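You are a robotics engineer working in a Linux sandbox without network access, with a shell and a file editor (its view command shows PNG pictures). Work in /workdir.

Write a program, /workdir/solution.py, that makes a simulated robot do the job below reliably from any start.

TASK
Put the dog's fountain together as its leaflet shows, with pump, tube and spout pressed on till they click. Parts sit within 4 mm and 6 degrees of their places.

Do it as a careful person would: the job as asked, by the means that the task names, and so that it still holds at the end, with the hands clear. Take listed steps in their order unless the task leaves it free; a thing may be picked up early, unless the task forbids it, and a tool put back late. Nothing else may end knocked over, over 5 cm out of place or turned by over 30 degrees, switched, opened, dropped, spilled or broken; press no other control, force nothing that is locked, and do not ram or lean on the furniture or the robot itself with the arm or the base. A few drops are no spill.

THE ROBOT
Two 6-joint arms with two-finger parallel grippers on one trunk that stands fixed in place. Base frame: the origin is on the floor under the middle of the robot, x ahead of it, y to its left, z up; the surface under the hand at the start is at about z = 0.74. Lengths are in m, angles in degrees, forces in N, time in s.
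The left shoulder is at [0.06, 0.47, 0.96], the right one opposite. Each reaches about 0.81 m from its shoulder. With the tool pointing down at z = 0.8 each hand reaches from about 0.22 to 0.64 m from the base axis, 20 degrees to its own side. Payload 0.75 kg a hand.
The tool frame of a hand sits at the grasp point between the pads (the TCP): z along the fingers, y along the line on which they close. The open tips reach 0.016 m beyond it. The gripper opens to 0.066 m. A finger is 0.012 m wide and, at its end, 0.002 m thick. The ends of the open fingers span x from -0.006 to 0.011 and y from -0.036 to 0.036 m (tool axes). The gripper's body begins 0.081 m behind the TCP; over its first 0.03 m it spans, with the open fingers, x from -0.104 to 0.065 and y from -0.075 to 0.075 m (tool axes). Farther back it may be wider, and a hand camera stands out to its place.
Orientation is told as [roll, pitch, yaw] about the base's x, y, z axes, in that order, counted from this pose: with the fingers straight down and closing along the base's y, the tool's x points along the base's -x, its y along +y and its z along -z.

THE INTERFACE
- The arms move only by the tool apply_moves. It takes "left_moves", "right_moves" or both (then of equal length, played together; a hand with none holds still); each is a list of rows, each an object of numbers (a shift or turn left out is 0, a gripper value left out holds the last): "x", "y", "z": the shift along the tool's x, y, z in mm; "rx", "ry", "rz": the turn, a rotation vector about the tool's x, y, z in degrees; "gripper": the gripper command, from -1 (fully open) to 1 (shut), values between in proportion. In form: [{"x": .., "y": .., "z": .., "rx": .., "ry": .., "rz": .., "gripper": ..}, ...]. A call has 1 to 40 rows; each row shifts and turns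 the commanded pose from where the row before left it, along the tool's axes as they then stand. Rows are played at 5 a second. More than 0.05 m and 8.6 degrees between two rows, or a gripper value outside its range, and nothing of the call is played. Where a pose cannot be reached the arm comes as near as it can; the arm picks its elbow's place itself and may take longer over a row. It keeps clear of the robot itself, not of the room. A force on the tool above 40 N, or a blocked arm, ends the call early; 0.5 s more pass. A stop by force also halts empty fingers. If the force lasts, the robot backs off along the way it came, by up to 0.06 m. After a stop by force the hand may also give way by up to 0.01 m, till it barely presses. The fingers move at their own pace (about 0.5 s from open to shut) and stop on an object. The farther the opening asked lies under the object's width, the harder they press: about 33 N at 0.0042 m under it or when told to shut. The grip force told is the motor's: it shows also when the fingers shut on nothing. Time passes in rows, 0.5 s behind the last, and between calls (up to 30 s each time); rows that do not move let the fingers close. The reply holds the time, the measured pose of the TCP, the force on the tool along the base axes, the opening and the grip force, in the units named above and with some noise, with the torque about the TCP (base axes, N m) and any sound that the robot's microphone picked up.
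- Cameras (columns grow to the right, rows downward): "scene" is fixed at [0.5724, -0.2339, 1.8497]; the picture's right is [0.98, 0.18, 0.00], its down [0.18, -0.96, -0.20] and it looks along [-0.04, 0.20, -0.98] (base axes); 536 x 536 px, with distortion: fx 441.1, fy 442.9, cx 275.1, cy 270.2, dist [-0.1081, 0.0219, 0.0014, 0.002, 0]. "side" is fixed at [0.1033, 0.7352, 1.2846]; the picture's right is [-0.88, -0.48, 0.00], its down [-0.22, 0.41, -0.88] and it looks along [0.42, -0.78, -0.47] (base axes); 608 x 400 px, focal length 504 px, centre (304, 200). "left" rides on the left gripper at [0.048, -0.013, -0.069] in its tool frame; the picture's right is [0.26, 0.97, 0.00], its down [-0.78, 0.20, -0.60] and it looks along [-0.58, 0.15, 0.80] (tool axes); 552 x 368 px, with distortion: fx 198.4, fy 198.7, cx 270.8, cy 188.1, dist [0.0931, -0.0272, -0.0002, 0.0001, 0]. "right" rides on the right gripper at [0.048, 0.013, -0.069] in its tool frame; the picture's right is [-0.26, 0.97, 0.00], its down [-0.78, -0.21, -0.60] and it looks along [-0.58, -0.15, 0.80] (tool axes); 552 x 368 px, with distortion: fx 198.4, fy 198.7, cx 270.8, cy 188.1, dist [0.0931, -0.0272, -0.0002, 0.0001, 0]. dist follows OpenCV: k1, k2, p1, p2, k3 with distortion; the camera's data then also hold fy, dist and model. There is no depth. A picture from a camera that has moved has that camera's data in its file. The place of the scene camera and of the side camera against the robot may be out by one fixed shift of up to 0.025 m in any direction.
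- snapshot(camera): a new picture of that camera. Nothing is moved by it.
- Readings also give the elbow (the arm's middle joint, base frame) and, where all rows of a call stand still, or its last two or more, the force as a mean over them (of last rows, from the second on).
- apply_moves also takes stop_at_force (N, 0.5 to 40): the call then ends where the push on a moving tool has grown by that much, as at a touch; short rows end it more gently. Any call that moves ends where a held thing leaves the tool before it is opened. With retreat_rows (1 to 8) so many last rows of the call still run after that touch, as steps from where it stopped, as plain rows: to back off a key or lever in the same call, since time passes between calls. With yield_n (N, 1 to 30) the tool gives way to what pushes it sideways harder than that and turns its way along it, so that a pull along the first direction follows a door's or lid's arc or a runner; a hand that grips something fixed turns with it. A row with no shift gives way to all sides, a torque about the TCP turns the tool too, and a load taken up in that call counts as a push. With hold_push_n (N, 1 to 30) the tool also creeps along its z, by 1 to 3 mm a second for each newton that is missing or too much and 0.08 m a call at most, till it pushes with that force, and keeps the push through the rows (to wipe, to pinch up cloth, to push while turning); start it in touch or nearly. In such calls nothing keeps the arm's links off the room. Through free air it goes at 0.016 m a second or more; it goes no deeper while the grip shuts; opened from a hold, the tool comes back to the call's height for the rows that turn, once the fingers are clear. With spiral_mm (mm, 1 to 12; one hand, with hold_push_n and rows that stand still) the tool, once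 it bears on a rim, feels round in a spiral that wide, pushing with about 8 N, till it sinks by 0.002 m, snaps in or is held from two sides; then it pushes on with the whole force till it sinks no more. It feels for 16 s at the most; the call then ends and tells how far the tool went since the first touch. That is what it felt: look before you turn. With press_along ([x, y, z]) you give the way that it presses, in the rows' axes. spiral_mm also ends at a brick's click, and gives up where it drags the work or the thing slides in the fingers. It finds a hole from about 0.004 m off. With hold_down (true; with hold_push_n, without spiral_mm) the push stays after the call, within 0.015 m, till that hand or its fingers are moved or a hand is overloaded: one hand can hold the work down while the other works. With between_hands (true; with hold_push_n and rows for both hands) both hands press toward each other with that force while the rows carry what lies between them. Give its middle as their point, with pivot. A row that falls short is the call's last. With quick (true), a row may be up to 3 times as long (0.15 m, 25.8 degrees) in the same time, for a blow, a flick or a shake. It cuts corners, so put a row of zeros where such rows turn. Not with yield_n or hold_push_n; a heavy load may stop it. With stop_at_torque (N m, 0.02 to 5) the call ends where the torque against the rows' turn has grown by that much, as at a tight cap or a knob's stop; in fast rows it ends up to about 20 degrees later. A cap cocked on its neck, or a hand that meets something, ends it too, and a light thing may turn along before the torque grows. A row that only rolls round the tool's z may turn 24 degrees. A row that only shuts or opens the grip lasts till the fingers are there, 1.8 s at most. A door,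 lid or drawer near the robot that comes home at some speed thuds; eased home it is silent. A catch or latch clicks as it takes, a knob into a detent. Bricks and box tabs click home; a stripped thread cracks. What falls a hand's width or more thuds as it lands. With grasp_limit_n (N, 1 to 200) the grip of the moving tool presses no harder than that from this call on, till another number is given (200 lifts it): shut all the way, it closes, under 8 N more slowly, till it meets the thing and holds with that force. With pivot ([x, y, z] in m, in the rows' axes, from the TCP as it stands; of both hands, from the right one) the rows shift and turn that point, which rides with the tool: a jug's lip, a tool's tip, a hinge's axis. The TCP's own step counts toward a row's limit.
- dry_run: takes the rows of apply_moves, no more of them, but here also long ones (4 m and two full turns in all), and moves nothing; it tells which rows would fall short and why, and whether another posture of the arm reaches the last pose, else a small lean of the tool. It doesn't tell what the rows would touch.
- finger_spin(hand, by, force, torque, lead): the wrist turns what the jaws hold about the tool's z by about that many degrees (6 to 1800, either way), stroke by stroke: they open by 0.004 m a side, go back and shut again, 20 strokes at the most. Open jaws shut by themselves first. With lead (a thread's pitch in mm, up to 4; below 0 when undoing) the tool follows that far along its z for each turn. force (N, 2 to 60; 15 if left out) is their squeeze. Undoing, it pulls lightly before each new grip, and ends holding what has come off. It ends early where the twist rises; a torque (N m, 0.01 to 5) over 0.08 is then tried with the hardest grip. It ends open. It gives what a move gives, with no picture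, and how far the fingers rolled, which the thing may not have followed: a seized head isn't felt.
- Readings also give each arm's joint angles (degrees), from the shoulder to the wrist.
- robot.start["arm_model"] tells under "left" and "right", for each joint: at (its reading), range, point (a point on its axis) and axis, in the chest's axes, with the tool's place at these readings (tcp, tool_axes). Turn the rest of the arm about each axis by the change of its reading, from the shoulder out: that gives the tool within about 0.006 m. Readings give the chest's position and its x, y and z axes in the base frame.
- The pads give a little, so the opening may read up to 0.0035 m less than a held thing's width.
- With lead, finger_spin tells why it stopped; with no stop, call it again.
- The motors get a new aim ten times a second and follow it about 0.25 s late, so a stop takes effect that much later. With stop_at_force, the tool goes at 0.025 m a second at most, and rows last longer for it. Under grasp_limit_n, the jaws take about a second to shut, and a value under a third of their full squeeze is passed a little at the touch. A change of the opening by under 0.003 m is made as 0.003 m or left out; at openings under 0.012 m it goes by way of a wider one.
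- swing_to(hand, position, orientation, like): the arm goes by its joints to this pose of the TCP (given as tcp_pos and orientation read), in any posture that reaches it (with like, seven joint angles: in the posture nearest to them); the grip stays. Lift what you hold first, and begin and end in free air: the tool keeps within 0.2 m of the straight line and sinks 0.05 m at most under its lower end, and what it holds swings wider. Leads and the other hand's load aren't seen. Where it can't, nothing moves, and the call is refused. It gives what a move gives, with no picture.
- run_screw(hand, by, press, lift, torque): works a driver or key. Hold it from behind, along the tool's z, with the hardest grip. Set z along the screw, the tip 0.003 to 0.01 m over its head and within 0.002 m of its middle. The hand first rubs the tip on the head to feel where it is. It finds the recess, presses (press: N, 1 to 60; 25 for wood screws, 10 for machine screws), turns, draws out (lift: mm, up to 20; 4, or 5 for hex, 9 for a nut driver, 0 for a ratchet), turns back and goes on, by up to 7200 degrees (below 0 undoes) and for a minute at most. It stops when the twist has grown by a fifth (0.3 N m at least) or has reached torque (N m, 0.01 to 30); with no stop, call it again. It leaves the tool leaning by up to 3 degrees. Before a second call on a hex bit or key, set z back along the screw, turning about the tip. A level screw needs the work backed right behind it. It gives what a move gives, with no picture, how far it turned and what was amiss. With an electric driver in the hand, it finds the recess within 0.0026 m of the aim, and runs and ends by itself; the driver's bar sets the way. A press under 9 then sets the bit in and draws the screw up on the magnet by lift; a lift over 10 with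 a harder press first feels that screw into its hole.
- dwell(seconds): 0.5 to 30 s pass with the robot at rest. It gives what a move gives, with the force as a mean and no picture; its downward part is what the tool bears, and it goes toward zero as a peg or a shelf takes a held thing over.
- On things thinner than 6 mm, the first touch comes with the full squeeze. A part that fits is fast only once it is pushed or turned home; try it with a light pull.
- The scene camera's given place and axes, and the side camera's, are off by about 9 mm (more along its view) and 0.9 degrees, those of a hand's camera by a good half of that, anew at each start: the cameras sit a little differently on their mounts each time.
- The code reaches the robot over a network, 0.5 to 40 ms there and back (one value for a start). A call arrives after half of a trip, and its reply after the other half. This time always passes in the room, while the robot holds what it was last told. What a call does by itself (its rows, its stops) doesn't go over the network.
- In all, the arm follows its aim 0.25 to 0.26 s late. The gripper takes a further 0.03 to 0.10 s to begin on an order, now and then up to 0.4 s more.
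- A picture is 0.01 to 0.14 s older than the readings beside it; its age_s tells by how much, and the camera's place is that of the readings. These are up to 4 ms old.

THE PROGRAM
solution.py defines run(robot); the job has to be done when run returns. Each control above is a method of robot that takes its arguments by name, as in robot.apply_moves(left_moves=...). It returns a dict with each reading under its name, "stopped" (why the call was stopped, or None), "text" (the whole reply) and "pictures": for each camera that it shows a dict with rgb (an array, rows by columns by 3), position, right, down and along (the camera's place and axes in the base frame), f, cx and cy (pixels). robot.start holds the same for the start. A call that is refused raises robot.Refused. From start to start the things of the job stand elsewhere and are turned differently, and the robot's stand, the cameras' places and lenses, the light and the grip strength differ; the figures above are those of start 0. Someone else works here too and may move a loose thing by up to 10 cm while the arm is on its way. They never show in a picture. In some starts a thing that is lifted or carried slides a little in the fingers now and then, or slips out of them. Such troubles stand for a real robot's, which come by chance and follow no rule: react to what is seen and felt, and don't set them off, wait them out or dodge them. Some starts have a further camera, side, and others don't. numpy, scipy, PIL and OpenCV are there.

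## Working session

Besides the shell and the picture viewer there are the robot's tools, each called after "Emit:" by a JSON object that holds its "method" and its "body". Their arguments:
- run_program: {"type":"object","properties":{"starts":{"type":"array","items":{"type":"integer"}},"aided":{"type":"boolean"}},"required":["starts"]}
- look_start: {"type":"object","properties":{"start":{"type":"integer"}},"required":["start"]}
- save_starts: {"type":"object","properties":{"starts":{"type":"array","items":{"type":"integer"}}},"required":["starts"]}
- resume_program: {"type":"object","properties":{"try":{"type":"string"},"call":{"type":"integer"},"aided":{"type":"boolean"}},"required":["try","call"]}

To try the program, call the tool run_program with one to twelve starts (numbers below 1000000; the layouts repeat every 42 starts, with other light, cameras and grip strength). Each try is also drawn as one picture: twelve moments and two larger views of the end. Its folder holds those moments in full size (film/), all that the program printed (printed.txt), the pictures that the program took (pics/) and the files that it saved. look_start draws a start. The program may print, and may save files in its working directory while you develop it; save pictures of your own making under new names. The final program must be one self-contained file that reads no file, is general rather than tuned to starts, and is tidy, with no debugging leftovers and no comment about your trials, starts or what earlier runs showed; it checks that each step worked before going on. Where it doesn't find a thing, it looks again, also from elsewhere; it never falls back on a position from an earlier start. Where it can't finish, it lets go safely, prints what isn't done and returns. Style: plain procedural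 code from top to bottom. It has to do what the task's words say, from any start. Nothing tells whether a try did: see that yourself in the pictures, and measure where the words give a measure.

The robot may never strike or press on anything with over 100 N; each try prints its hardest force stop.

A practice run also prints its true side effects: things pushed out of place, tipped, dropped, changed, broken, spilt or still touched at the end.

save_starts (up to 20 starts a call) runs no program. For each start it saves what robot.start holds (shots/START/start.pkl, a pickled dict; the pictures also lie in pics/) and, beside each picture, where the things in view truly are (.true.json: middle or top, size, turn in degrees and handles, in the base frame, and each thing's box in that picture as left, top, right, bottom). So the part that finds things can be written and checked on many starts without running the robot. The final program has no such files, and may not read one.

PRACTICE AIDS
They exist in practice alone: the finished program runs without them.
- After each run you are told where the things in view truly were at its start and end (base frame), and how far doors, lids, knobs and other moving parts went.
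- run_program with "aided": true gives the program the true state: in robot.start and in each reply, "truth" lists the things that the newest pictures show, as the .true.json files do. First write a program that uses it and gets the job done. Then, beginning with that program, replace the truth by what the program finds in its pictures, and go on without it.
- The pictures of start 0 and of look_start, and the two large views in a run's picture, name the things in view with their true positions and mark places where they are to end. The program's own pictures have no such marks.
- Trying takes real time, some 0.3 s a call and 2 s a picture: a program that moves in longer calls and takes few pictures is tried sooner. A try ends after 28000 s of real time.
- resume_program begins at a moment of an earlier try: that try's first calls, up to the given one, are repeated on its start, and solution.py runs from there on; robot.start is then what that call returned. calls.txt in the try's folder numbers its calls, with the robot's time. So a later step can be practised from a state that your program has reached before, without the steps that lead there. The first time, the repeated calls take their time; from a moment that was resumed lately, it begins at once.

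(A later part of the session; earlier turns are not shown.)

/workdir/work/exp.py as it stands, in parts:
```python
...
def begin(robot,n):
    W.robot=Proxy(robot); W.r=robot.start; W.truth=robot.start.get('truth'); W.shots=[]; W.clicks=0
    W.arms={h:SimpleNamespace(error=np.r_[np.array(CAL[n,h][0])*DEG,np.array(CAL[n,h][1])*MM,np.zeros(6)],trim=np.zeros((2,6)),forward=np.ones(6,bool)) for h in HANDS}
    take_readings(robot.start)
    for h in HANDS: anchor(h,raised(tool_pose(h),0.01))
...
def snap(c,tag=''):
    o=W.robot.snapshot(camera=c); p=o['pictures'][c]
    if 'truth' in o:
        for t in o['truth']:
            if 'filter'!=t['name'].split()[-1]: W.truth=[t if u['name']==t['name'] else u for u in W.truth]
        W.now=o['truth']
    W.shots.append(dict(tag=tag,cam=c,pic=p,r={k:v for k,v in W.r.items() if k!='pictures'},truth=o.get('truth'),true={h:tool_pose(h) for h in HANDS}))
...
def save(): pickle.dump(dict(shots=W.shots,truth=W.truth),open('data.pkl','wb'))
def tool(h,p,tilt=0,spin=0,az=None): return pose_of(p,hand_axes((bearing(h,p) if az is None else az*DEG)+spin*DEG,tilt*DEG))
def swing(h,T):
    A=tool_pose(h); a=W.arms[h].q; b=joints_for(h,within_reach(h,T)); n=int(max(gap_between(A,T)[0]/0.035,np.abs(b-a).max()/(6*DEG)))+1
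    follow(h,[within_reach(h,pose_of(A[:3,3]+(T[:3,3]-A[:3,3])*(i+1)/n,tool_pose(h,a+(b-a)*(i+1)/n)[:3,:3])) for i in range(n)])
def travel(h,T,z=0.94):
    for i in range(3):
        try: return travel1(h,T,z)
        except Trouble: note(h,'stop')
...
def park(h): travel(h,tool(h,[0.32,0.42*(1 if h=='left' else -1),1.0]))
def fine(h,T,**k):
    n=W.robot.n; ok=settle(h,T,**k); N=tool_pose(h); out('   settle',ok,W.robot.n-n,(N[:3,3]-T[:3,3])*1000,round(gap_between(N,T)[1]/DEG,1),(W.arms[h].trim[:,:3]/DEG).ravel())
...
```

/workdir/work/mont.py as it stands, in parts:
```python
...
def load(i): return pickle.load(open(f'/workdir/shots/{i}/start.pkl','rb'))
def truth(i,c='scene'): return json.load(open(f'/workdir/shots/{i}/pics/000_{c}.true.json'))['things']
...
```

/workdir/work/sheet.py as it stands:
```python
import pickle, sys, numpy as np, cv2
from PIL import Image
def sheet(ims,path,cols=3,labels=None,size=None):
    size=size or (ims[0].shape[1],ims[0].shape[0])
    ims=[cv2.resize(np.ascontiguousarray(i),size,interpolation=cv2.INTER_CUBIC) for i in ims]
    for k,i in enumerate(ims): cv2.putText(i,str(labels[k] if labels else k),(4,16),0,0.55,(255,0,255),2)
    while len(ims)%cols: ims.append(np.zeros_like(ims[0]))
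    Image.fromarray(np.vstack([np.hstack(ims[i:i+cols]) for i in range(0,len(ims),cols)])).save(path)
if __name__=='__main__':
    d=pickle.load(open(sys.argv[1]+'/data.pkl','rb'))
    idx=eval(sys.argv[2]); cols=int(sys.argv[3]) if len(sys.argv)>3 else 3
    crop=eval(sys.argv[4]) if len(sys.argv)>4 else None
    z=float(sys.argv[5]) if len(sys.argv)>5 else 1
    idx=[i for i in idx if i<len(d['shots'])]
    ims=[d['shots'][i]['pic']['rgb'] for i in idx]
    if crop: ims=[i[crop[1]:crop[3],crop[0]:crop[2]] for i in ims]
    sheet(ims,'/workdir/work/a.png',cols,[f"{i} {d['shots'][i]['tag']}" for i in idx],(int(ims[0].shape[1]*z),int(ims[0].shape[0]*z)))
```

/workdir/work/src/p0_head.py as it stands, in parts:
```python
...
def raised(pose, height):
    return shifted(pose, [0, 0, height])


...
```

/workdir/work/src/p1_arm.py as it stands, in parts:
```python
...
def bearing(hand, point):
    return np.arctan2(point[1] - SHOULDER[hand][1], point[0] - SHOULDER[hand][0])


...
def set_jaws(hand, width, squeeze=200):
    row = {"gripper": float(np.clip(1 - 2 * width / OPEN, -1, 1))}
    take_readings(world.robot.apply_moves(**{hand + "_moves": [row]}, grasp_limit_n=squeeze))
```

```bash
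cd /workdir; cat runs/021_start11/log.txt | tail -70; python3 work/sheet.py runs/021_start11 "[17,18,19,20,21,22]" 3; cat work/fit.py work/geo.py work/calfit.py work/mont.py
```

```text
   press 12 [ 1.   0.1 -0.9] [-0.1 -0.9 17.6] w=38.5
   !! 62 None heard: snap
   press 15 [ 0.4  0.4 -1.8] [ 3.5 -4.1 19.3] w=38.5
      truth fountain basin [475.  90. 787.] -13.0 0 [0.75, 0.825]
      truth water pump [475.  90. 776.] 156.0 0 [0.756, 0.796]
   settle True 4 [-0.  -0.4  0.6] 0.4 [ 0.   0.1 -0.7  0.1  0.2  0. ]
grip    #76 l p=[296.6  32.2 774.8] F=[ 2.7 -5.4 -1.8] w=52.0 g=2.2
grip    #77 l p=[296.7  32.1 775.2] F=[ 3.7 -7.4 -4.5] w=51.3 g=0.9
   !! 79 stopped in row 1 (left hand): the held thing left the tool; the commanded pose is now the measured one stopped in row 1 (left hand): the held thing left the tool; the commanded pose is now the measured one
stop    #79 l p=[296.7  33.3 778.4] F=[-0.5  1.6 -0.9] w=51.3 g=0.6
   settle True 11 [-0.2 -0.3  0.2] 1.3 [ 0.   0.1 -0.7  0.1  1.   0. ]
ring    #94 l p=[474.8  89.7 820.2] F=[-7.6  6.6  0.1] w=51.3 g=1.0
      truth foam ring [473.  91. 807.] -95.0 2 [0.796, 0.819]
0.5513895516125881
   rest 24.24301029627984 17 [-11.7  10.5   3. ]
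      truth foam ring [475.  90. 795.] -95.0 1 [0.783, 0.807]
      truth foam ring [474.  90. 772.] -95.0 0 [0.761, 0.783]
   settle True 6 [ 1.4 -0.   3.5] 0.6 [-0.1  0.5 -0.7  0.1  0.7  0.7]
   settle True 0 [-0.   0.7  1.4] 0.2 [-0.1  0.5 -0.7  0.1  0.7  0.7]
grip    #127 l p=[321.1 -46.1 790.4] F=[0.  0.8 4. ] w=14.1 g=29.7
      truth riser tube [322. -48. 788.] -88.0 1 [0.75, 0.826]
   settle True 4 [0.1 0.2 0.9] 0.8 [-0.1  0.5 -0.7  0.1  0.8  0.7]
tube    #136 l p=[475.1  90.2 849.9] F=[-11.4  10.7  -0.6] w=13.9 g=29.7
      truth water pump [475.  90. 776.] 156.0 0 [0.756, 0.796]
      truth riser tube [475.  90. 846.] -67.0 1 [0.808, 0.884]
0.5552568485765189
   rest 10.351162315812012 12 [-6.3  6.9  5.7]
      truth riser tube [477.  89. 833.] -68.0 1 [0.795, 0.871]
   press 6 [-1.1  1.1  5.8] [ 1.5 -1.2  3. ] w=13.9
   press 9 [-1.4  1.7  2.8] [-7.4  8.   8. ] w=13.9
   press 12 [-1.4  1.5  2.7] [-7.9  6.6 12.8] w=13.9
   press 15 [-1.3  1.6  2.6] [-4.9  4.7 17.5] w=13.9
   press 18 [-1.6  1.8  2.5] [-0.5  1.4 17.5] w=13.9
   press 21 [-3.5  3.4  1.2] [-0.9  0.3 19. ] w=13.9
   !! 156 None heard: snap
   press 24 [-3.8  3.5 -2.5] [-2.5  2.9 18.8] w=13.9
      truth riser tube [475.  90. 824.] -64.0 0 [0.786, 0.862]
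      truth water pump [475.  90. 776.] 156.0 0 [0.756, 0.796]
      truth riser tube [475.  90. 824.] -64.0 0 [0.786, 0.862]
   settle False 12 [-1.  -1.8 -0.8] 0.9 [-0.1  0.6 -0.7  0.1  0.9  0.7]
   settle False 12 [-1.4 -1.4 -0.1] 1.3 [-0.1  0.6 -0.7  0.1  0.9  0.7]
grip    #191 l p=[498.  281.1 775.1] F=[-0.7  0.8 -0.7] w=28.2 g=29.6
      truth filter tray [498. 280. 762.] -173.0 0 [0.75, 0.774]
   settle True 3 [-0.3  0.6 -1.3] 0.9 [-0.2  0.6 -0.4  0.1  0.9  0.7]
tray    #199 l p=[474.7  90.6 898.7] F=[-2.4  2.4  0.2] w=28.2 g=30.0
      truth fountain basin [475.  90. 787.] -13.0 0 [0.75, 0.825]
      truth filter tray [476.  89. 886.] 166.0 1 [0.873, 0.9]
      truth riser tube [475.  90. 824.] -64.0 0 [0.786, 0.862]
0.5063032369875202
   rest 25.04392491411689 16 [-3.6  3.2  7.2]
      truth filter tray [476.  89. 833.] 166.0 0 [0.821, 0.845]
      truth fountain basin [475.  90. 787.] -13.0 0 [0.75, 0.825]
      truth filter tray [476.  89. 833.] 166.0 0 [0.821, 0.845]
      truth riser tube [475.  90. 824.] -64.0 0 [0.786, 0.862]
   settle False 12 [-6.3 -2.2 28.2] 12.5 [-0.2  0.6 -0.4  0.4  1.   1. ]
   settle False 12 [47.9 -1.9 76.9] 16.1 [-0.2  0.6  0.1  0.4  1.   1. ]
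grip    #249 l p=[388.  406.8 847.9] F=[ 4.8 -1.7 -4.2] w=0.0 g=23.9
   settle False 12 [ -5.4  18.8 179. ] 113.8 [-0.2  0.6 -1.   1.   1.   1. ]
carbon  #266 l p=[ 524.1   96.2 1030. ] F=[ 1.7 -0.9  4.3] w=0.0 g=23.6
      truth filter tray [476.  89. 833.] 166.0 0 [0.821, 0.845]
      truth carbon filter [340. 408. 757.] -171.0 0 [0.75, 0.765]
      truth carbon filter [298. 286. 757.] 13.0 0 [0.75, 0.765]
0.5214947158323526
   rest 211.32005204144312 5 [ 4.4 -8.  -2.7]
      truth carbon filter [340. 408. 757.] -171.0 0 [0.75, 0.765]
      truth carbon filter [298. 286. 757.] 13.0 0 [0.75, 0.765]
      truth filter tray [476.  89. 833.] 166.0 0 [0.821, 0.845]
      truth carbon filter [340. 408. 757.] -171.0 0 [0.75, 0.765]
      truth carbon filter [298. 286. 757.] 13.0 0 [0.75, 0.765]
   settle False 12 [ 292.9 -124.   342.4] 139.7 [-0.2 -1.  -1.   1.   1.   1. ]
import numpy as np, cv2, pickle, sys
from scipy.spatial.transform import Rotation as Rot
from scipy.optimize import least_squares
from scipy.ndimage import map_coordinates
from PIL import Image
from sheet import sheet
np.set_printoptions(precision=4,suppress=True,linewidth=170)
def camR(p): 
    R=np.array([p['right'],p['down'],p['along']]).T
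    u,_,v=np.linalg.svd(R); return u@v
def projc(p,V):
    z=np.maximum(V[...,2],1e-4); x=V[...,0]/z; y=V[...,1]/z
    k1,k2,p1,p2,k3=p.get('dist',np.zeros(5)); r2=np.minimum(x*x+y*y,3.5)
    k=1+k1*r2+k2*r2*r2
    return np.stack([p['cx']+p['f']*(x*k+2*p1*x*y+p2*(r2+2*x*x)),p['cy']+p.get('fy',p['f'])*(y*k+p1*(r2+2*y*y)+2*p2*x*y)],-1)
def rays(p,uv):
    K=np.array([[p['f'],0,p['cx']],[0,p.get('fy',p['f']),p['cy']],[0,0,1]])
    q=cv2.undistortPointsIter(np.array(uv,float).reshape(-1,1,2),K,np.array(p.get('dist',np.zeros(5)),float),None,None,(3,50,1e-8)).reshape(-1,2)
    return np.c_[q,np.ones(len(q))]
def Rz(a): return Rot.from_euler('z',a,degrees=True).as_matrix()
def circle(r,z,c=(0,0),n=48,a0=0,a1=360):
    a=np.radians(np.linspace(a0,a1,n,endpoint=False))
    return np.c_[c[0]+r*np.cos(a),c[1]+r*np.sin(a),np.full(n,z)], np.c_[-np.sin(a),np.cos(a),0*a]
def line(a,b,n=10):
    a=np.array(a,float); b=np.array(b,float); t=(np.arange(n)+.5)/n
    return a+t[:,None]*(b-a), np.tile((b-a)/np.linalg.norm(b-a),(n,1))
def join(*cs): return np.vstack([c[0] for c in cs]),np.vstack([c[1] for c in cs])
def rrect(a,b,r,z,n=30):
    cs=[]
    for k,(sx,sy) in enumerate(((1,1),(-1,1),(-1,-1),(1,-1))):
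        cs.append(circle(r,z,(sx*(a-r),sy*(b-r)),6,90*k+7.5,90*k+97.5))
    cs+= [line((a,-b+r,z),(a,b-r,z),n*2//3),line((a-r,b,z),(-a+r,b,z),n),line((-a,b-r,z),(-a,-b+r,z),n*2//3),line((-a+r,-b,z),(a-r,-b,z),n)]
    return join(*cs)
def fingermask(pic):
    im=cv2.GaussianBlur(pic['rgb'],(0,0),1.5).astype(int)
    m=((im.max(2)<60)&(im.max(2)-im.min(2)<14)).astype(np.uint8)
    m=cv2.morphologyEx(m,cv2.MORPH_OPEN,np.ones((5,5),np.uint8))
    n,l=cv2.connectedComponents(m); keep=set(l[-1])|set(l[130:,0])|set(l[130:,-1]); keep.discard(0)
    m=np.isin(l,list(keep)).astype(np.uint8); m[:105]=0
    return cv2.dilate(m,np.ones((9,9),np.uint8))
def prep(pic,mask=True):
    im=np.log(pic['rgb'].astype(np.float32)+15)
    pic['im']=cv2.GaussianBlur(im,(0,0),0.7); pic['mask']=fingermask(pic) if mask else np.zeros(im.shape[:2],np.uint8)
    pic['lin']=cv2.GaussianBlur(pic['rgb'].astype(np.float32),(0,0),0.6)/100
def search(pic,uv,nrm,rng,pol=None,key='lin'):
    s=np.arange(-rng-1,rng+1.01,0.5); P=(uv[:,None]+s[None,:,None]*nrm[:,None]).astype(np.float32)
    v=cv2.remap(pic[key],P[...,0],P[...,1],cv2.INTER_CUBIC,borderMode=cv2.BORDER_REPLICATE)
    d=v[:,2:]-v[:,:-2]; g=np.linalg.norm(d,axis=2); s=s[1:-1]
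    if pol is not None: g=np.where(d.sum(2)*pol[:,None]>=0,g,0)
    gw=g*np.exp(-0.5*(s/(rng*0.8))**2)
    pk=np.zeros_like(g,bool); pk[:,1:-1]=(g[:,1:-1]>=g[:,2:])&(g[:,1:-1]>g[:,:-2])
    i=np.clip((gw*pk).argmax(1),1,len(s)-2); k=np.arange(len(i))
    a,b,c=g[k,i-1],g[k,i],g[k,i+1]
    off=s[i]+0.5*np.clip(0.5*(a-c)/np.minimum(a-2*b+c,-1e-9),-.5,.5)
    q=uv+off[:,None]*nrm; H,W=pic['mask'].shape
    ins=(uv[:,0]>2)&(uv[:,0]<W-3)&(uv[:,1]>2)&(uv[:,1]<H-3)
    ok=ins&pk[k,i]&(b>0.03)&(pic['mask'][np.clip(q[:,1],0,H-1).astype(int),np.clip(q[:,0],0,W-1).astype(int)]==0)
    return q,ok,b
def apply(pose,x):
    R,t=pose; return Rot.from_rotvec(x[:3]).as_matrix()@R, t+x[3:6]
def bundle(pics,poses,model,par,free,rngs=(12,8,5,3,2,2),dof=None,verbose=True):
    par=dict(par); poses=list(poses)
    for rng in rngs:
        obs=[]
        for pic,(R,t) in zip(pics,poses):
            eye=-R.T@t
            m=model(par,eye); X,T=m[:2]; vis=m[2] if len(m)>2 else np.ones(len(X),bool); pol=m[3] if len(m)>3 else None
            V=X@R.T+t; uv=projc(pic,V); tt=projc(pic,V+1e-4*T@R.T)-uv; tt/=np.linalg.norm(tt,axis=1,keepdims=True)+1e-12
            n=np.c_[tt[:,1],-tt[:,0]]
            q,ok,g=search(pic,uv,n,rng,pol); ok&=vis&(V[:,2]>0.02)&(np.hypot(V[:,0],V[:,1])<1.7*V[:,2])
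            obs.append((q[ok],n[ok],ok,eye))
        def res(x):
            p=dict(par); p.update({k:par[k]+x[i] for i,k in enumerate(free)}); out=[]
            for j,(pic,pose,(q,n,ok,eye)) in enumerate(zip(pics,poses,obs)):
                y=x[len(free)+6*j:len(free)+6*j+6]
                R,t=apply(pose,y); X=model(p,eye)[0][ok]
                out.append(((projc(pic,X@R.T+t)-q)*n).sum(1)); out.append(y[:3]*(1 if dof is None else dof))
            return np.concatenate(out)
        r=least_squares(res,np.zeros(len(free)+6*len(pics)),loss='cauchy',f_scale=max(0.3,rng/6),x_scale=np.r_[[1e-3]*len(free),([1e-2]*3+[1e-3]*3)*len(pics)],max_nfev=12,diff_step=None)
        x=r.x; par.update({k:par[k]+x[i] for i,k in enumerate(free)})
        poses=[apply(p,x[len(free)+6*j:len(free)+6*j+6]) for j,p in enumerate(poses)]
    if verbose: print('med res',np.median(np.abs(r.fun)),'n',len(r.fun),{k:round(par[k]*1000,2) for k in free})
    return par,poses
def overlay(pic,pose,m,z=2,crop=None):
    R,t=pose; im=cv2.resize((255*(pic['rgb']/255.)**0.75).astype(np.uint8),None,fx=z,fy=z,interpolation=cv2.INTER_CUBIC)
    X=m[0][m[2]] if len(m)>2 else m[0]
    V=X@R.T+t; V=V[(V[:,2]>0.02)&(np.hypot(V[:,0],V[:,1])<1.8*V[:,2])]
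    for u,v in (projc(pic,V)+.5)*z-.5: cv2.circle(im,(int(u*16),int(v*16)),14,(255,0,0),-1,cv2.LINE_AA,4)
    return im
def initial(s,name,k=0):
    t=[t for t in s['truth'] if name in t['name']][k]; p=s['pic']; Rc=camR(p)
    c=np.array(t['centre']); c[2]=t['foot_top_z'][0]
    return Rc.T@Rz(t['yaw']), Rc.T@(c-p['position'])
def rectify(pic,pose,z,ext=(0.115,0.085),res=0.00025):
    R,t=pose; x,y=np.meshgrid(np.arange(-ext[0],ext[0],res),np.arange(-ext[1],ext[1],res))
    V=np.stack([x,y,0*x+z],-1)@R.T+t; uv=projc(pic,V).astype(np.float32); uv[(V[...,2]<0.01)|(np.hypot(V[...,0],V[...,1])>1.8*V[...,2])]=-9
    im=cv2.remap((255*(pic['rgb']/255.)**0.75).astype(np.uint8),uv[...,0],uv[...,1],cv2.INTER_CUBIC)
    for v in np.arange(-0.11,0.111,0.01):
        for w in np.arange(-0.08,0.081,0.01):
            cv2.circle(im,(int(round((v+ext[0])/res)),int(round((w+ext[1])/res))),2 if abs(v)<1e-6 or abs(w)<1e-6 else 1,(255,0,0),-1)
    return im
import sys; sys.path.insert(0,'/workdir/work')
from fit import *
def pack(items):
    X=np.vstack([i[0][0] for i in items]); T=np.vstack([i[0][1] for i in items])
    vis=np.concatenate([np.ones(len(i[0][0]),bool) if i[2] is None else i[2] for i in items]); pol=np.concatenate([np.full(len(i[0][0]),i[1]) for i in items])
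    return X,T,vis,pol
def facing(c,eye):
    n=np.c_[c[1][:,1],-c[1][:,0]]; v=(eye-c[0])[:,:2]
    return (n*v).sum(1)/np.linalg.norm(eye-c[0],axis=1)
def plate(p,eye):
    o=rrect(.106,.076,p['r'],.010); it=[(o,0,facing(o,eye)<0)]
    for sx in (-1,1):
        for k in range(-2,3): it.append((circle(p['hr'],.010+p['hz'],(sx*p['hx'],k*p['hy']),8),-1,None))
    it+=[(circle(p['co'],p['cz'],n=24),0,None),(circle(p['ci'],p['cz'],n=24),-1,None)]
    return pack(it)
PL=dict(r=.0164,hr=.0027,hx=.085,hy=.018,hz=0.,co=.0157,ci=.0101,cz=.025)
def tray(p,eye):
    o=rrect(.098,.068,p['r'],p['rz']); it=[(o,0,facing(o,eye)<0.0)]
    i=rrect(.098-p['w'],.068-p['w'],p['r']-p['w'],p['rz']); it.append((i,-1,facing(i,eye)<-0.1))
    for sx in (-1,1):
        for k in range(-2,3):
            x=sx*p['px']+k*p['sp']; w=p['sw']; l=p['sl']; z=p['sz']
            it+=[(line((x+w,-l*.8,z),(x+w,l*.8,z),4),-1,None),(line((x-w,l*.8,z),(x-w,-l*.8,z),4),-1,None),(line((x+w,l,z),(x-w,l,z),1),-1,None),(line((x-w,-l,z),(x+w,-l,z),1),-1,None)]
        c=circle(p['pr'],p['pz'],(sx*p['px'],0),32); it.append((c,-1,facing(c,eye)<-0.1))
    it+=[(circle(p['co'],p['cz'],n=24),0,None),(circle(p['ci'],p['cz'],n=24),-1,None)]
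    return pack(it)
TR=dict(r=.011,rz=.0178,w=.00225,px=.056,sp=.007,sw=.0015,sl=.016,sz=.0049,pr=.028,pz=.0065,co=.015,ci=.0094,cz=.024)
def basin(p,eye):
    rr=0.0015
    o=rrect(.105-rr,.075-rr,p['r'],.075-rr); v=eye-o[0]; n=np.cross(o[1],v); n/=np.linalg.norm(n,axis=1,keepdims=True); o=(o[0]+rr*n,o[1])
    it=[(o,0,facing(o,eye)<0.0)]
    c=circle(p['si'],p['sz'],n=40); it.append((c,-1,facing(c,eye)<0))
    return pack(it)
BA=dict(r=.016,si=.021,sz=.008)
def score(pic,pose,m):
    R,t=pose; X,T,vis,pol=m
    V=X@R.T+t; uv=projc(pic,V); tt=projc(pic,V+1e-4*T@R.T)-uv; tt/=np.linalg.norm(tt,axis=1,keepdims=True)+1e-12
    n=np.c_[tt[:,1],-tt[:,0]]; q,ok,g=search(pic,uv,n,2,pol); ok&=vis&(V[:,2]>.02)
    return (np.minimum(g,0.25)/0.25*ok*np.exp(-(((q-uv)*n).sum(1)/0.8)**2)).sum()
def coarse(pic,pose,model,par,span=0.02):
    R,t=pose; X,T,vis,pol=model(par,-R.T@t); X,T,pol=X[vis],T[vis],pol[vis]
    g=pic['lin']; gx=cv2.Sobel(g,-1,1,0)/4; gy=cv2.Sobel(g,-1,0,1)/4
    ch=[]
    for a in np.arange(8)*np.pi/8:
        e=np.minimum(np.linalg.norm(gx*np.cos(a)+gy*np.sin(a),axis=2),0.3)*(pic['mask']==0); ch.append(cv2.GaussianBlur(e,(0,0),1.5))
    ch=np.array(ch); ch-=ch.mean(0)*0.7
    V=X@R.T+t; uv=projc(pic,V); tt=projc(pic,V+1e-4*T@R.T)-uv; k=np.round(np.arctan2(-tt[:,0],tt[:,1])/(np.pi/8)).astype(int)%8
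    s=np.arange(-span,span+1e-6,0.002); D=np.stack(np.meshgrid(s,s,np.arange(-.012,.0121,.003)),-1).reshape(-1,3); best=[]
    for rz in (-2,0,2):
        R2=Rot.from_rotvec([0,0,np.radians(rz)]).as_matrix()@R
        W=(X@R2.T+t)[None]+D[:,None]; u=np.round(projc(pic,W)).astype(int); ok=(u[...,0]>=0)&(u[...,0]<552)&(u[...,1]>=0)&(u[...,1]<368)&(W[...,2]>.02)
        sc=(ch[k[None],u[...,1].clip(0,367),u[...,0].clip(0,551)]*ok).sum(1)
        for i in np.argsort(-sc)[:1]: best.append((R2,t+D[i]))
    out=[]
    for b in best:
        _,ps=bundle([pic],[b],model,par,[],rngs=(8,5,3,2),dof=20,verbose=False); R,t=ps[0]
        out.append((score(pic,ps[0],model(par,-R.T@t)),ps[0]))
    return max(out,key=lambda o:o[0])
if __name__=='__main__':
    name=sys.argv[1]; model,par={'plate':(plate,PL),'tray':(tray,TR),'basin':(basin,BA)}[name]
    S=[s for f in ('006_start3','006_start11','005_start0') for s in pickle.load(open(f'runs/{f}/data.pkl','rb'))['shots'] if s['tag']==name]
    pics=[s['pic'] for s in S]
    for p in pics: prep(p)
    cs=[coarse(s['pic'],initial(s,name),model,par) for s in S]; print([int(c[0]) for c in cs])
    par,poses=bundle(pics,[c[1] for c in cs],model,par,list(par),rngs=(4,3,2,2))
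    pickle.dump((S,poses,par),open(f'work/{name}.pkl','wb'))
    sheet([overlay(p,q,model(par,-q[0].T@q[1]),1)[:280,30:530] for p,q in zip(pics,poses)][:20],'work/a.png',4,size=(400,224))
import sys; sys.path.insert(0,'/workdir/work')
from fit import *
from dev import ik, SH, L1, L2, L3
def mount(h):
    s=1 if h=='right' else -1
    R=np.array([[-0.256*s,0.9667,0],[-0.776,-0.2055*s,-0.5962],[-0.5764,-0.1526*s,0.8028]]).T
    u,_,v=np.linalg.svd(R); return np.array([0.0479,0.0128*s,-0.0696]),u@v
E=lambda v: Rot.from_rotvec(v).as_matrix()
names=['q1','q2','q3','q4','q5','q6','mrx','mry','mrz','mx','my','mz','bx','by','bz','brx','bry','c2','c3','c5','l1','l2','l3','trx','try','oyaw','s2','s3','s5','s4','s6']
def model(h,q,x):
    P=dict(zip(names,x)); az,a1,el,a,b,c=np.radians(q)
    r1=L1*np.sin(a1); r2=L2*np.sin(a1+el); r3=L3*np.sin(a1+el+b)
    d=np.array([P['q1'],P['q2']+P['c2']*(r1+.7*r2+.3*r3)+P['s2']*(a1-.8),P['q3']+P['c3']*(r2+.4*r3)+P['s3']*(el-1),P['q4']+P['s4']*a,P['q5']+P['c5']*r3+P['s5']*(b-1),P['q6']+P['s6']*c])
    az,a1,el,a,b,c=np.radians(q)+d
    B0=E([P['brx'],P['bry'],0])
    A=B0@Rot.from_euler('ZY',[az,a1]).as_matrix(); B=B0@Rot.from_euler('ZY',[az,a1+el]).as_matrix(); R=B@Rot.from_euler('ZYZ',[a,b,c]).as_matrix()
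    p=SH[h]+[P['bx'],P['by'],P['bz']]+A[:,2]*(L1+P['l1'])+B[:,2]*(L2+P['l2'])+R[:,2]*(L3+P['l3'])
    mp,mR=mount(h)
    return p+R@(mp+[P['mx'],P['my'],P['mz']]), R@E([P['mrx'],P['mry'],P['mrz']])@mR
def run(f,h,free):
    D=pickle.load(open(f'/workdir/work/cal_{f}.pkl','rb'))[h]; D=[o for o in D if o[0]>0.72*np.median([o[0] for o in D])]
    mp,mR=mount(h); data=[]
    for sc,R,t,pr,Rr,tt,r in D:
        Rt=Rr@mR.T; q=ik(h,pr-Rt@mp,Rt); c=np.array(tt['centre']); c[2]=.75; data.append((q,R,t,c,tt['yaw']))
    idx=[names.index(n) for n in free]
    def res(y,raw=False):
        x=np.zeros(len(names)); x[idx]=y; out=[]
        for q,R,t,c,yaw in data:
            p,Rc=model(h,q,x); Ro=Rz(yaw+np.degrees(x[names.index('oyaw')]))
            out.append(np.r_[(p+Rc@t-c)*1000,np.degrees(Rot.from_matrix(Rc@R@Ro.T).as_rotvec())*3])
        return np.array(out) if raw else np.r_[np.ravel(out),y*np.where(np.array([n[0] in 'bl' and len(n)==2 or n in('mx','my','mz') for n in free]),20,3)]
    r=least_squares(res,np.zeros(len(idx)),loss='soft_l1',f_scale=0.5,x_scale=1e-3)
    e=res(r.x,True); print(f,h,len(D),'mad mm',(np.median(np.abs(e[:,:3]),0)*1.48).round(2),'deg',(np.median(np.abs(e[:,3:]),0)*1.48/3).round(2))
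    print('    ',' '.join(f"{n}={(v*1000 if (n[0] in 'bl' and len(n)==2) or n in('mx','my','mz') else np.degrees(v)):.1f}" for n,v in zip(free,r.x)))
if __name__=='__main__':
    base=['q1','q2','q3','q4','q5','q6','mrx','mry','mx','my','mz','oyaw']
    for extra in ([],['bx','by','bz'],['bx','by','bz','c2','c3','c5'],['bx','by','bz','brx','bry','c2','c3','c5','l1','l2','s4','s5','s6']):
        print(extra)
        for f in ('007_start11','007_start10'):
            for h in ('right','left'): run(f,h,base+extra)
import pickle, json, numpy as np, cv2, sys
from PIL import Image
def load(i): return pickle.load(open(f'/workdir/shots/{i}/start.pkl','rb'))
def truth(i,c='scene'): return json.load(open(f'/workdir/shots/{i}/pics/000_{c}.true.json'))['things']
if __name__=='__main__':
    for k in range(0,30,6):
        ims=[load(i)['pictures']['scene']['rgb'] for i in range(k,k+6)]
        print([im.shape for im in ims])
        ims=[cv2.resize(im,(536,536)) for im in ims]
        Image.fromarray(np.vstack([np.hstack(ims[:3]),np.hstack(ims[3:])])).save(f'/workdir/work/m{k}.png')
    for i in range(30):
        s=load(i)
        print(i,list(s['pictures']), s['left_tcp_pos'], s['right_tcp_pos'], s['chest position'], s['pictures']['scene']['position'], s['pictures']['scene']['f'])
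        for t in truth(i): print('   ',t['name'],t['centre'],t['size'],t['yaw'],t['tilt'],t['foot_top_z'])
```

View /workdir/work/a.png

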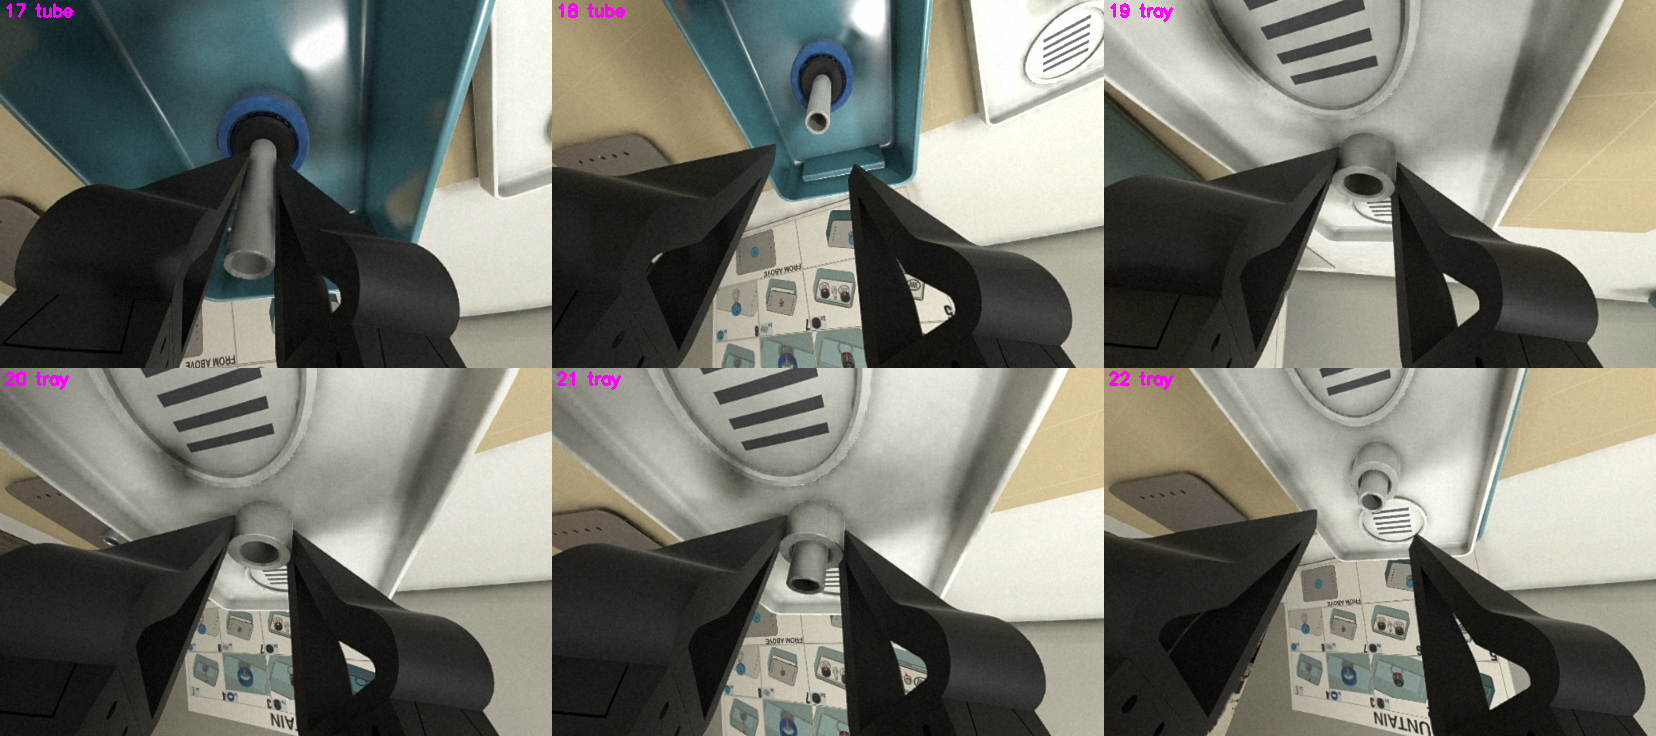

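View /workdir/start0/pics/000_scene.png

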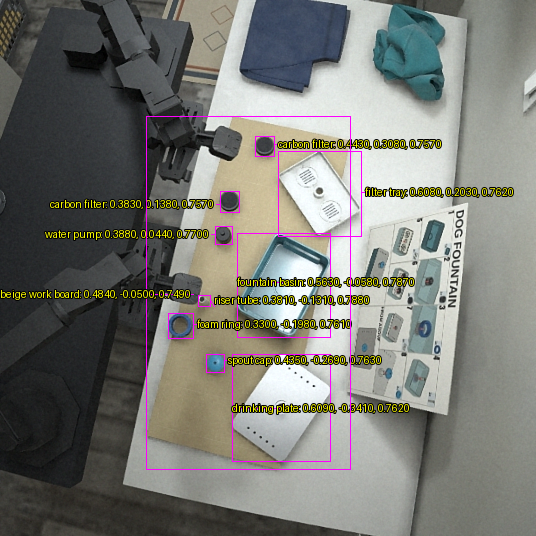

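```bash
cd /workdir; cp solution.py work/full_exp.py; cat > solution.py <<'EOF'
import sys; sys.path.insert(0,'/workdir/work')
from exp import *
def run(robot):
    begin(robot,11)
    try:
        park('left'); park('right')
        P=np.array([0.40,0.05,0.90])
        R=tool('right',[0.30,-0.10,0.97],45); travel('right',R,0.97); fine('right',R,across=3*MM,height=4*MM)
        b=bearing('right',P)/DEG
        for w in (0.066,0.02):
            set_jaws('left',w)
            for s in ((0,-45,-90,-135,-180) if w>0.05 else (-180,-90,0)):
                T=tool('left',P,0,az=b+s); swing('left',raised(T,0.0)) if s or w<0.05 else travel('left',T); fine('left',T,across=3*MM,height=4*MM); snap('right',f'{s} {w}')
    finally: save()
EOF
python3 - <<'EOF'
import sys; sys.path.insert(0,'/workdir/work')
from mont import *
for i in range(30):
    T=truth(i); s=f'{i:2d} '
    for n in ('board','basin','tray','plate','pump','ring','tube','cap','carbon'):
        for t in T:
            if n in t['name']:
                s+=f"{n[:3]}({t['centre'][0]*100:.0f},{t['centre'][1]*100:.0f}"+(f",{t['yaw']%180:.0f}) " if n in('board','basin','tray','plate') else ') ')
    print(s)
print([ (t['name'],t['size'],t['centre'],t['foot_top_z'],t['tilt']) for t in truth(0)])
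EOF
```

```text
 0 boa(48,-5,88) bas(56,-6,73) tra(61,20,133) pla(61,-34,66) pum(39,4) rin(33,-20) tub(38,-13) cap(44,-27) car(44,31) car(38,14) 
 1 boa(48,-2,89) bas(55,2,86) tra(56,23,167) pla(58,-37,118) pum(38,11) rin(54,-19) tub(38,-11) cap(36,-30) car(39,32) car(39,21) 
 2 boa(54,-16,85) bas(64,-20,109) tra(64,17,29) pla(61,-48,99) pum(43,-3) rin(37,-39) tub(43,-23) cap(37,-21) car(55,0) car(46,14) 
 3 boa(47,8,91) bas(47,9,4) tra(59,27,5) pla(57,-17,143) pum(50,40) rin(36,-22) tub(37,-1) cap(31,-10) car(41,40) car(34,24) 
 4 boa(47,-2,87) bas(56,-1,78) tra(60,28,163) pla(56,-30,63) pum(46,15) rin(34,-1) tub(37,-10) cap(31,-20) car(44,32) car(38,13) 
 5 boa(43,-0,91) bas(53,6,10) tra(55,27,25) pla(55,-25,177) pum(33,40) rin(36,-21) tub(33,-9) cap(52,-10) car(35,30) car(34,16) 
 6 boa(47,-28,91) bas(60,-22,9) tra(57,0,27) pla(57,-53,108) pum(34,-18) rin(41,-56) tub(37,-36) cap(33,-31) car(36,5) car(34,-6) 
 7 boa(48,-14,86) bas(51,-18,84) tra(58,22,86) pla(52,-45,89) pum(38,11) rin(32,-2) tub(38,-22) cap(37,-12) car(41,27) car(42,3) 
 8 boa(48,-1,91) bas(55,-1,170) tra(57,32,76) pla(53,-32,89) pum(43,34) rin(38,8) tub(38,-10) cap(39,-17) car(36,35) car(44,20) 
 9 boa(47,-8,91) bas(59,-7,34) tra(58,20,151) pla(54,-29,2) pum(38,2) rin(36,-11) tub(37,-16) cap(35,-21) car(37,30) car(38,9) 
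10 boa(42,-4,90) bas(52,-1,171) tra(51,25,142) pla(55,-31,60) pum(30,15) rin(34,-2) tub(32,-12) cap(38,-30) car(29,34) car(33,24) 
11 boa(42,4,89) bas(50,2,166) tra(50,28,7) pla(52,-24,165) pum(34,14) rin(30,4) tub(32,-5) cap(33,-21) car(34,41) car(30,29) 
12 boa(49,-1,92) bas(59,-4,15) tra(60,24,136) pla(61,-27,75) pum(35,9) rin(39,-1) tub(39,-10) cap(42,-23) car(41,33) car(36,17) 
13 boa(47,1,90) bas(60,5,19) tra(60,30,47) pla(59,-31,117) pum(37,10) rin(53,-10) tub(37,-8) cap(34,-16) car(40,31) car(38,17) 
14 boa(41,-10,90) bas(52,-11,66) tra(52,15,17) pla(50,-40,137) pum(31,-1) rin(32,-8) tub(32,-18) cap(27,-37) car(33,18) car(30,6) 
15 boa(42,7,91) bas(55,11,76) tra(52,33,171) pla(52,-17,151) pum(32,16) rin(33,4) tub(32,-2) cap(32,-23) car(36,38) car(30,28) 
16 boa(44,4,88) bas(54,0,172) tra(56,30,175) pla(53,-31,76) pum(36,17) rin(27,17) tub(33,-4) cap(37,-18) car(40,36) car(52,16) 
17 boa(42,-11,90) bas(56,-8,106) tra(55,19,43) pla(54,-40,21) pum(36,1) rin(29,-27) tub(32,-20) cap(27,-39) car(33,25) car(38,14) 
18 boa(49,-6,92) bas(53,-2,96) tra(56,28,142) pla(59,-31,10) pum(40,23) rin(34,-6) tub(39,-15) cap(35,-35) car(35,34) car(36,15) 
19 boa(47,-3,88) bas(53,-6,86) tra(56,32,21) pla(54,-32,151) pum(60,15) rin(33,-4) tub(36,-11) cap(36,4) car(35,30) car(36,15) 
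20 boa(51,1,87) bas(58,8,15) tra(57,37,93) pla(60,-32,14) pum(42,15) rin(35,3) tub(41,-7) cap(34,-27) car(42,36) car(40,25) 
21 boa(49,-7,87) bas(59,-8,111) tra(56,30,81) pla(58,-38,155) pum(42,5) rin(34,-8) tub(39,-15) cap(34,-25) car(60,15) car(50,11) 
22 boa(50,-16,89) bas(58,-20,168) tra(59,18,126) pla(58,-43,144) pum(46,-4) rin(39,-43) tub(39,-24) cap(31,-18) car(43,24) car(39,10) 
23 boa(46,3,91) bas(61,4,80) tra(58,28,20) pla(49,-22,51) pum(36,16) rin(36,8) tub(36,-5) cap(32,-21) car(37,40) car(39,25) 
24 boa(48,0,88) bas(53,0,88) tra(62,27,74) pla(57,-32,139) pum(41,11) rin(31,-14) tub(38,-8) cap(41,-21) car(41,29) car(40,19) 
25 boa(47,-5,92) bas(60,-8,172) tra(57,30,33) pla(58,-36,154) pum(41,11) rin(38,-8) tub(38,-14) cap(35,-33) car(38,35) car(52,8) 
26 boa(48,-3,90) bas(55,-5,1) tra(57,27,153) pla(59,-29,137) pum(41,11) rin(39,3) tub(38,-12) cap(35,-18) car(38,32) car(49,12) 
27 boa(51,-7,87) bas(59,-10,5) tra(61,12,12) pla(57,-33,87) pum(46,31) rin(42,-27) tub(40,-15) cap(38,-36) car(58,29) car(42,17) 
28 boa(48,-5,90) bas(56,-2,177) tra(57,30,96) pla(59,-27,16) pum(40,6) rin(34,-28) tub(38,-13) cap(40,-19) car(38,32) car(36,14) 
29 boa(45,-3,86) bas(52,-6,14) tra(55,21,39) pla(53,-28,11) pum(36,9) rin(31,-4) tub(35,-11) cap(31,-18) car(37,28) car(37,18) 
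[('fountain basin', [0.21, 0.15, 0.075], [0.563, -0.058, 0.787], [0.75, 0.825], 0), ('foam ring', [0.058, 0.055, 0.022], [0.33, -0.198, 0.761], [0.75, 0.772], 0), ('filter tray', [0.196, 0.136, 0.024], [0.608, 0.203, 0.762], [0.75, 0.774], 0), ('carbon filter', [0.052, 0.052, 0.015], [0.443, 0.308, 0.757], [0.75, 0.765], 0), ('carbon filter', [0.052, 0.052, 0.015], [0.383, 0.138, 0.757], [0.75, 0.765], 0), ('drinking plate', [0.212, 0.152, 0.025], [0.609, -0.341, 0.762], [0.75, 0.775], 0), ('water pump', [0.04, 0.04, 0.04], [0.388, 0.044, 0.77], [0.75, 0.79], 0), ('riser tube', [0.016, 0.016, 0.076], [0.381, -0.131, 0.788], [0.75, 0.826], 0), ('spout cap', [0.042, 0.042, 0.027], [0.435, -0.269, 0.763], [0.75, 0.777], 0), ('beige work board', [0.86, 0.33, 0.018], [0.484, -0.05, 0.749], [0.74, 0.758], 0)]
```

Emit:
{"method": "run_program", "body": {"starts": [11], "aided": true}}

```text
start 11: the program ran to its end; ended at 33 s after 25 calls; force stops 0; side effects: none; picture: runs/022_start11/film.png
truly, at the start (base frame, m): fountain basin middle [0.501, 0.025, 0.787], turned -14.0 degrees; foam ring middle [0.295, 0.035, 0.761], turned -114.0 degrees; filter tray middle [0.499, 0.282, 0.762], turned -173.0 degrees; carbon filter middle [0.34, 0.408, 0.757], turned -171.0 degrees; carbon filter middle [0.298, 0.286, 0.757], turned 13.0 degrees; drinking plate middle [0.518, -0.243, 0.762], turned -15.0 degrees; water pump middle [0.342, 0.143, 0.77], turned 150.0 degrees; riser tube middle [0.322, -0.048, 0.788], turned -91.0 degrees; spout cap middle [0.327, -0.211, 0.763], turned 20.0 degrees; beige work board middle [0.423, 0.036, 0.749], turned -91.0 degrees
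truly, at the end (base frame, m): fountain basin middle [0.501, 0.025, 0.787], turned -14.0 degrees; foam ring middle [0.295, 0.035, 0.761], turned -114.0 degrees; filter tray middle [0.499, 0.282, 0.762], turned -173.0 degrees; carbon filter middle [0.34, 0.408, 0.757], turned -171.0 degrees; carbon filter middle [0.298, 0.286, 0.757], turned 13.0 degrees; drinking plate middle [0.518, -0.243, 0.762], turned -15.0 degrees; water pump middle [0.342, 0.143, 0.77], turned 150.0 degrees; riser tube middle [0.322, -0.048, 0.788], turned -91.0 degrees; spout cap middle [0.327, -0.211, 0.763], turned 20.0 degrees; beige work board middle [0.423, 0.036, 0.749], turned -91.0 degrees; dog fountain leaflet middle [0.761, -0.069, 0.873], turned -90.0 degrees
```

```bash
cd /workdir; python3 - <<'EOF'
import sys; sys.path.insert(0,'/workdir/work')
import pickle, numpy as np
from sheet import sheet
d=pickle.load(open('runs/022_start11/data.pkl','rb'))
ims=[(255*(s['pic']['rgb']/255.)**0.55).astype(np.uint8)[:250,90:440] for s in d['shots']]
sheet(ims,'work/a.png',3,[s['tag'] for s in d['shots']],(630,450))
EOF
```

```text
(no output)
```

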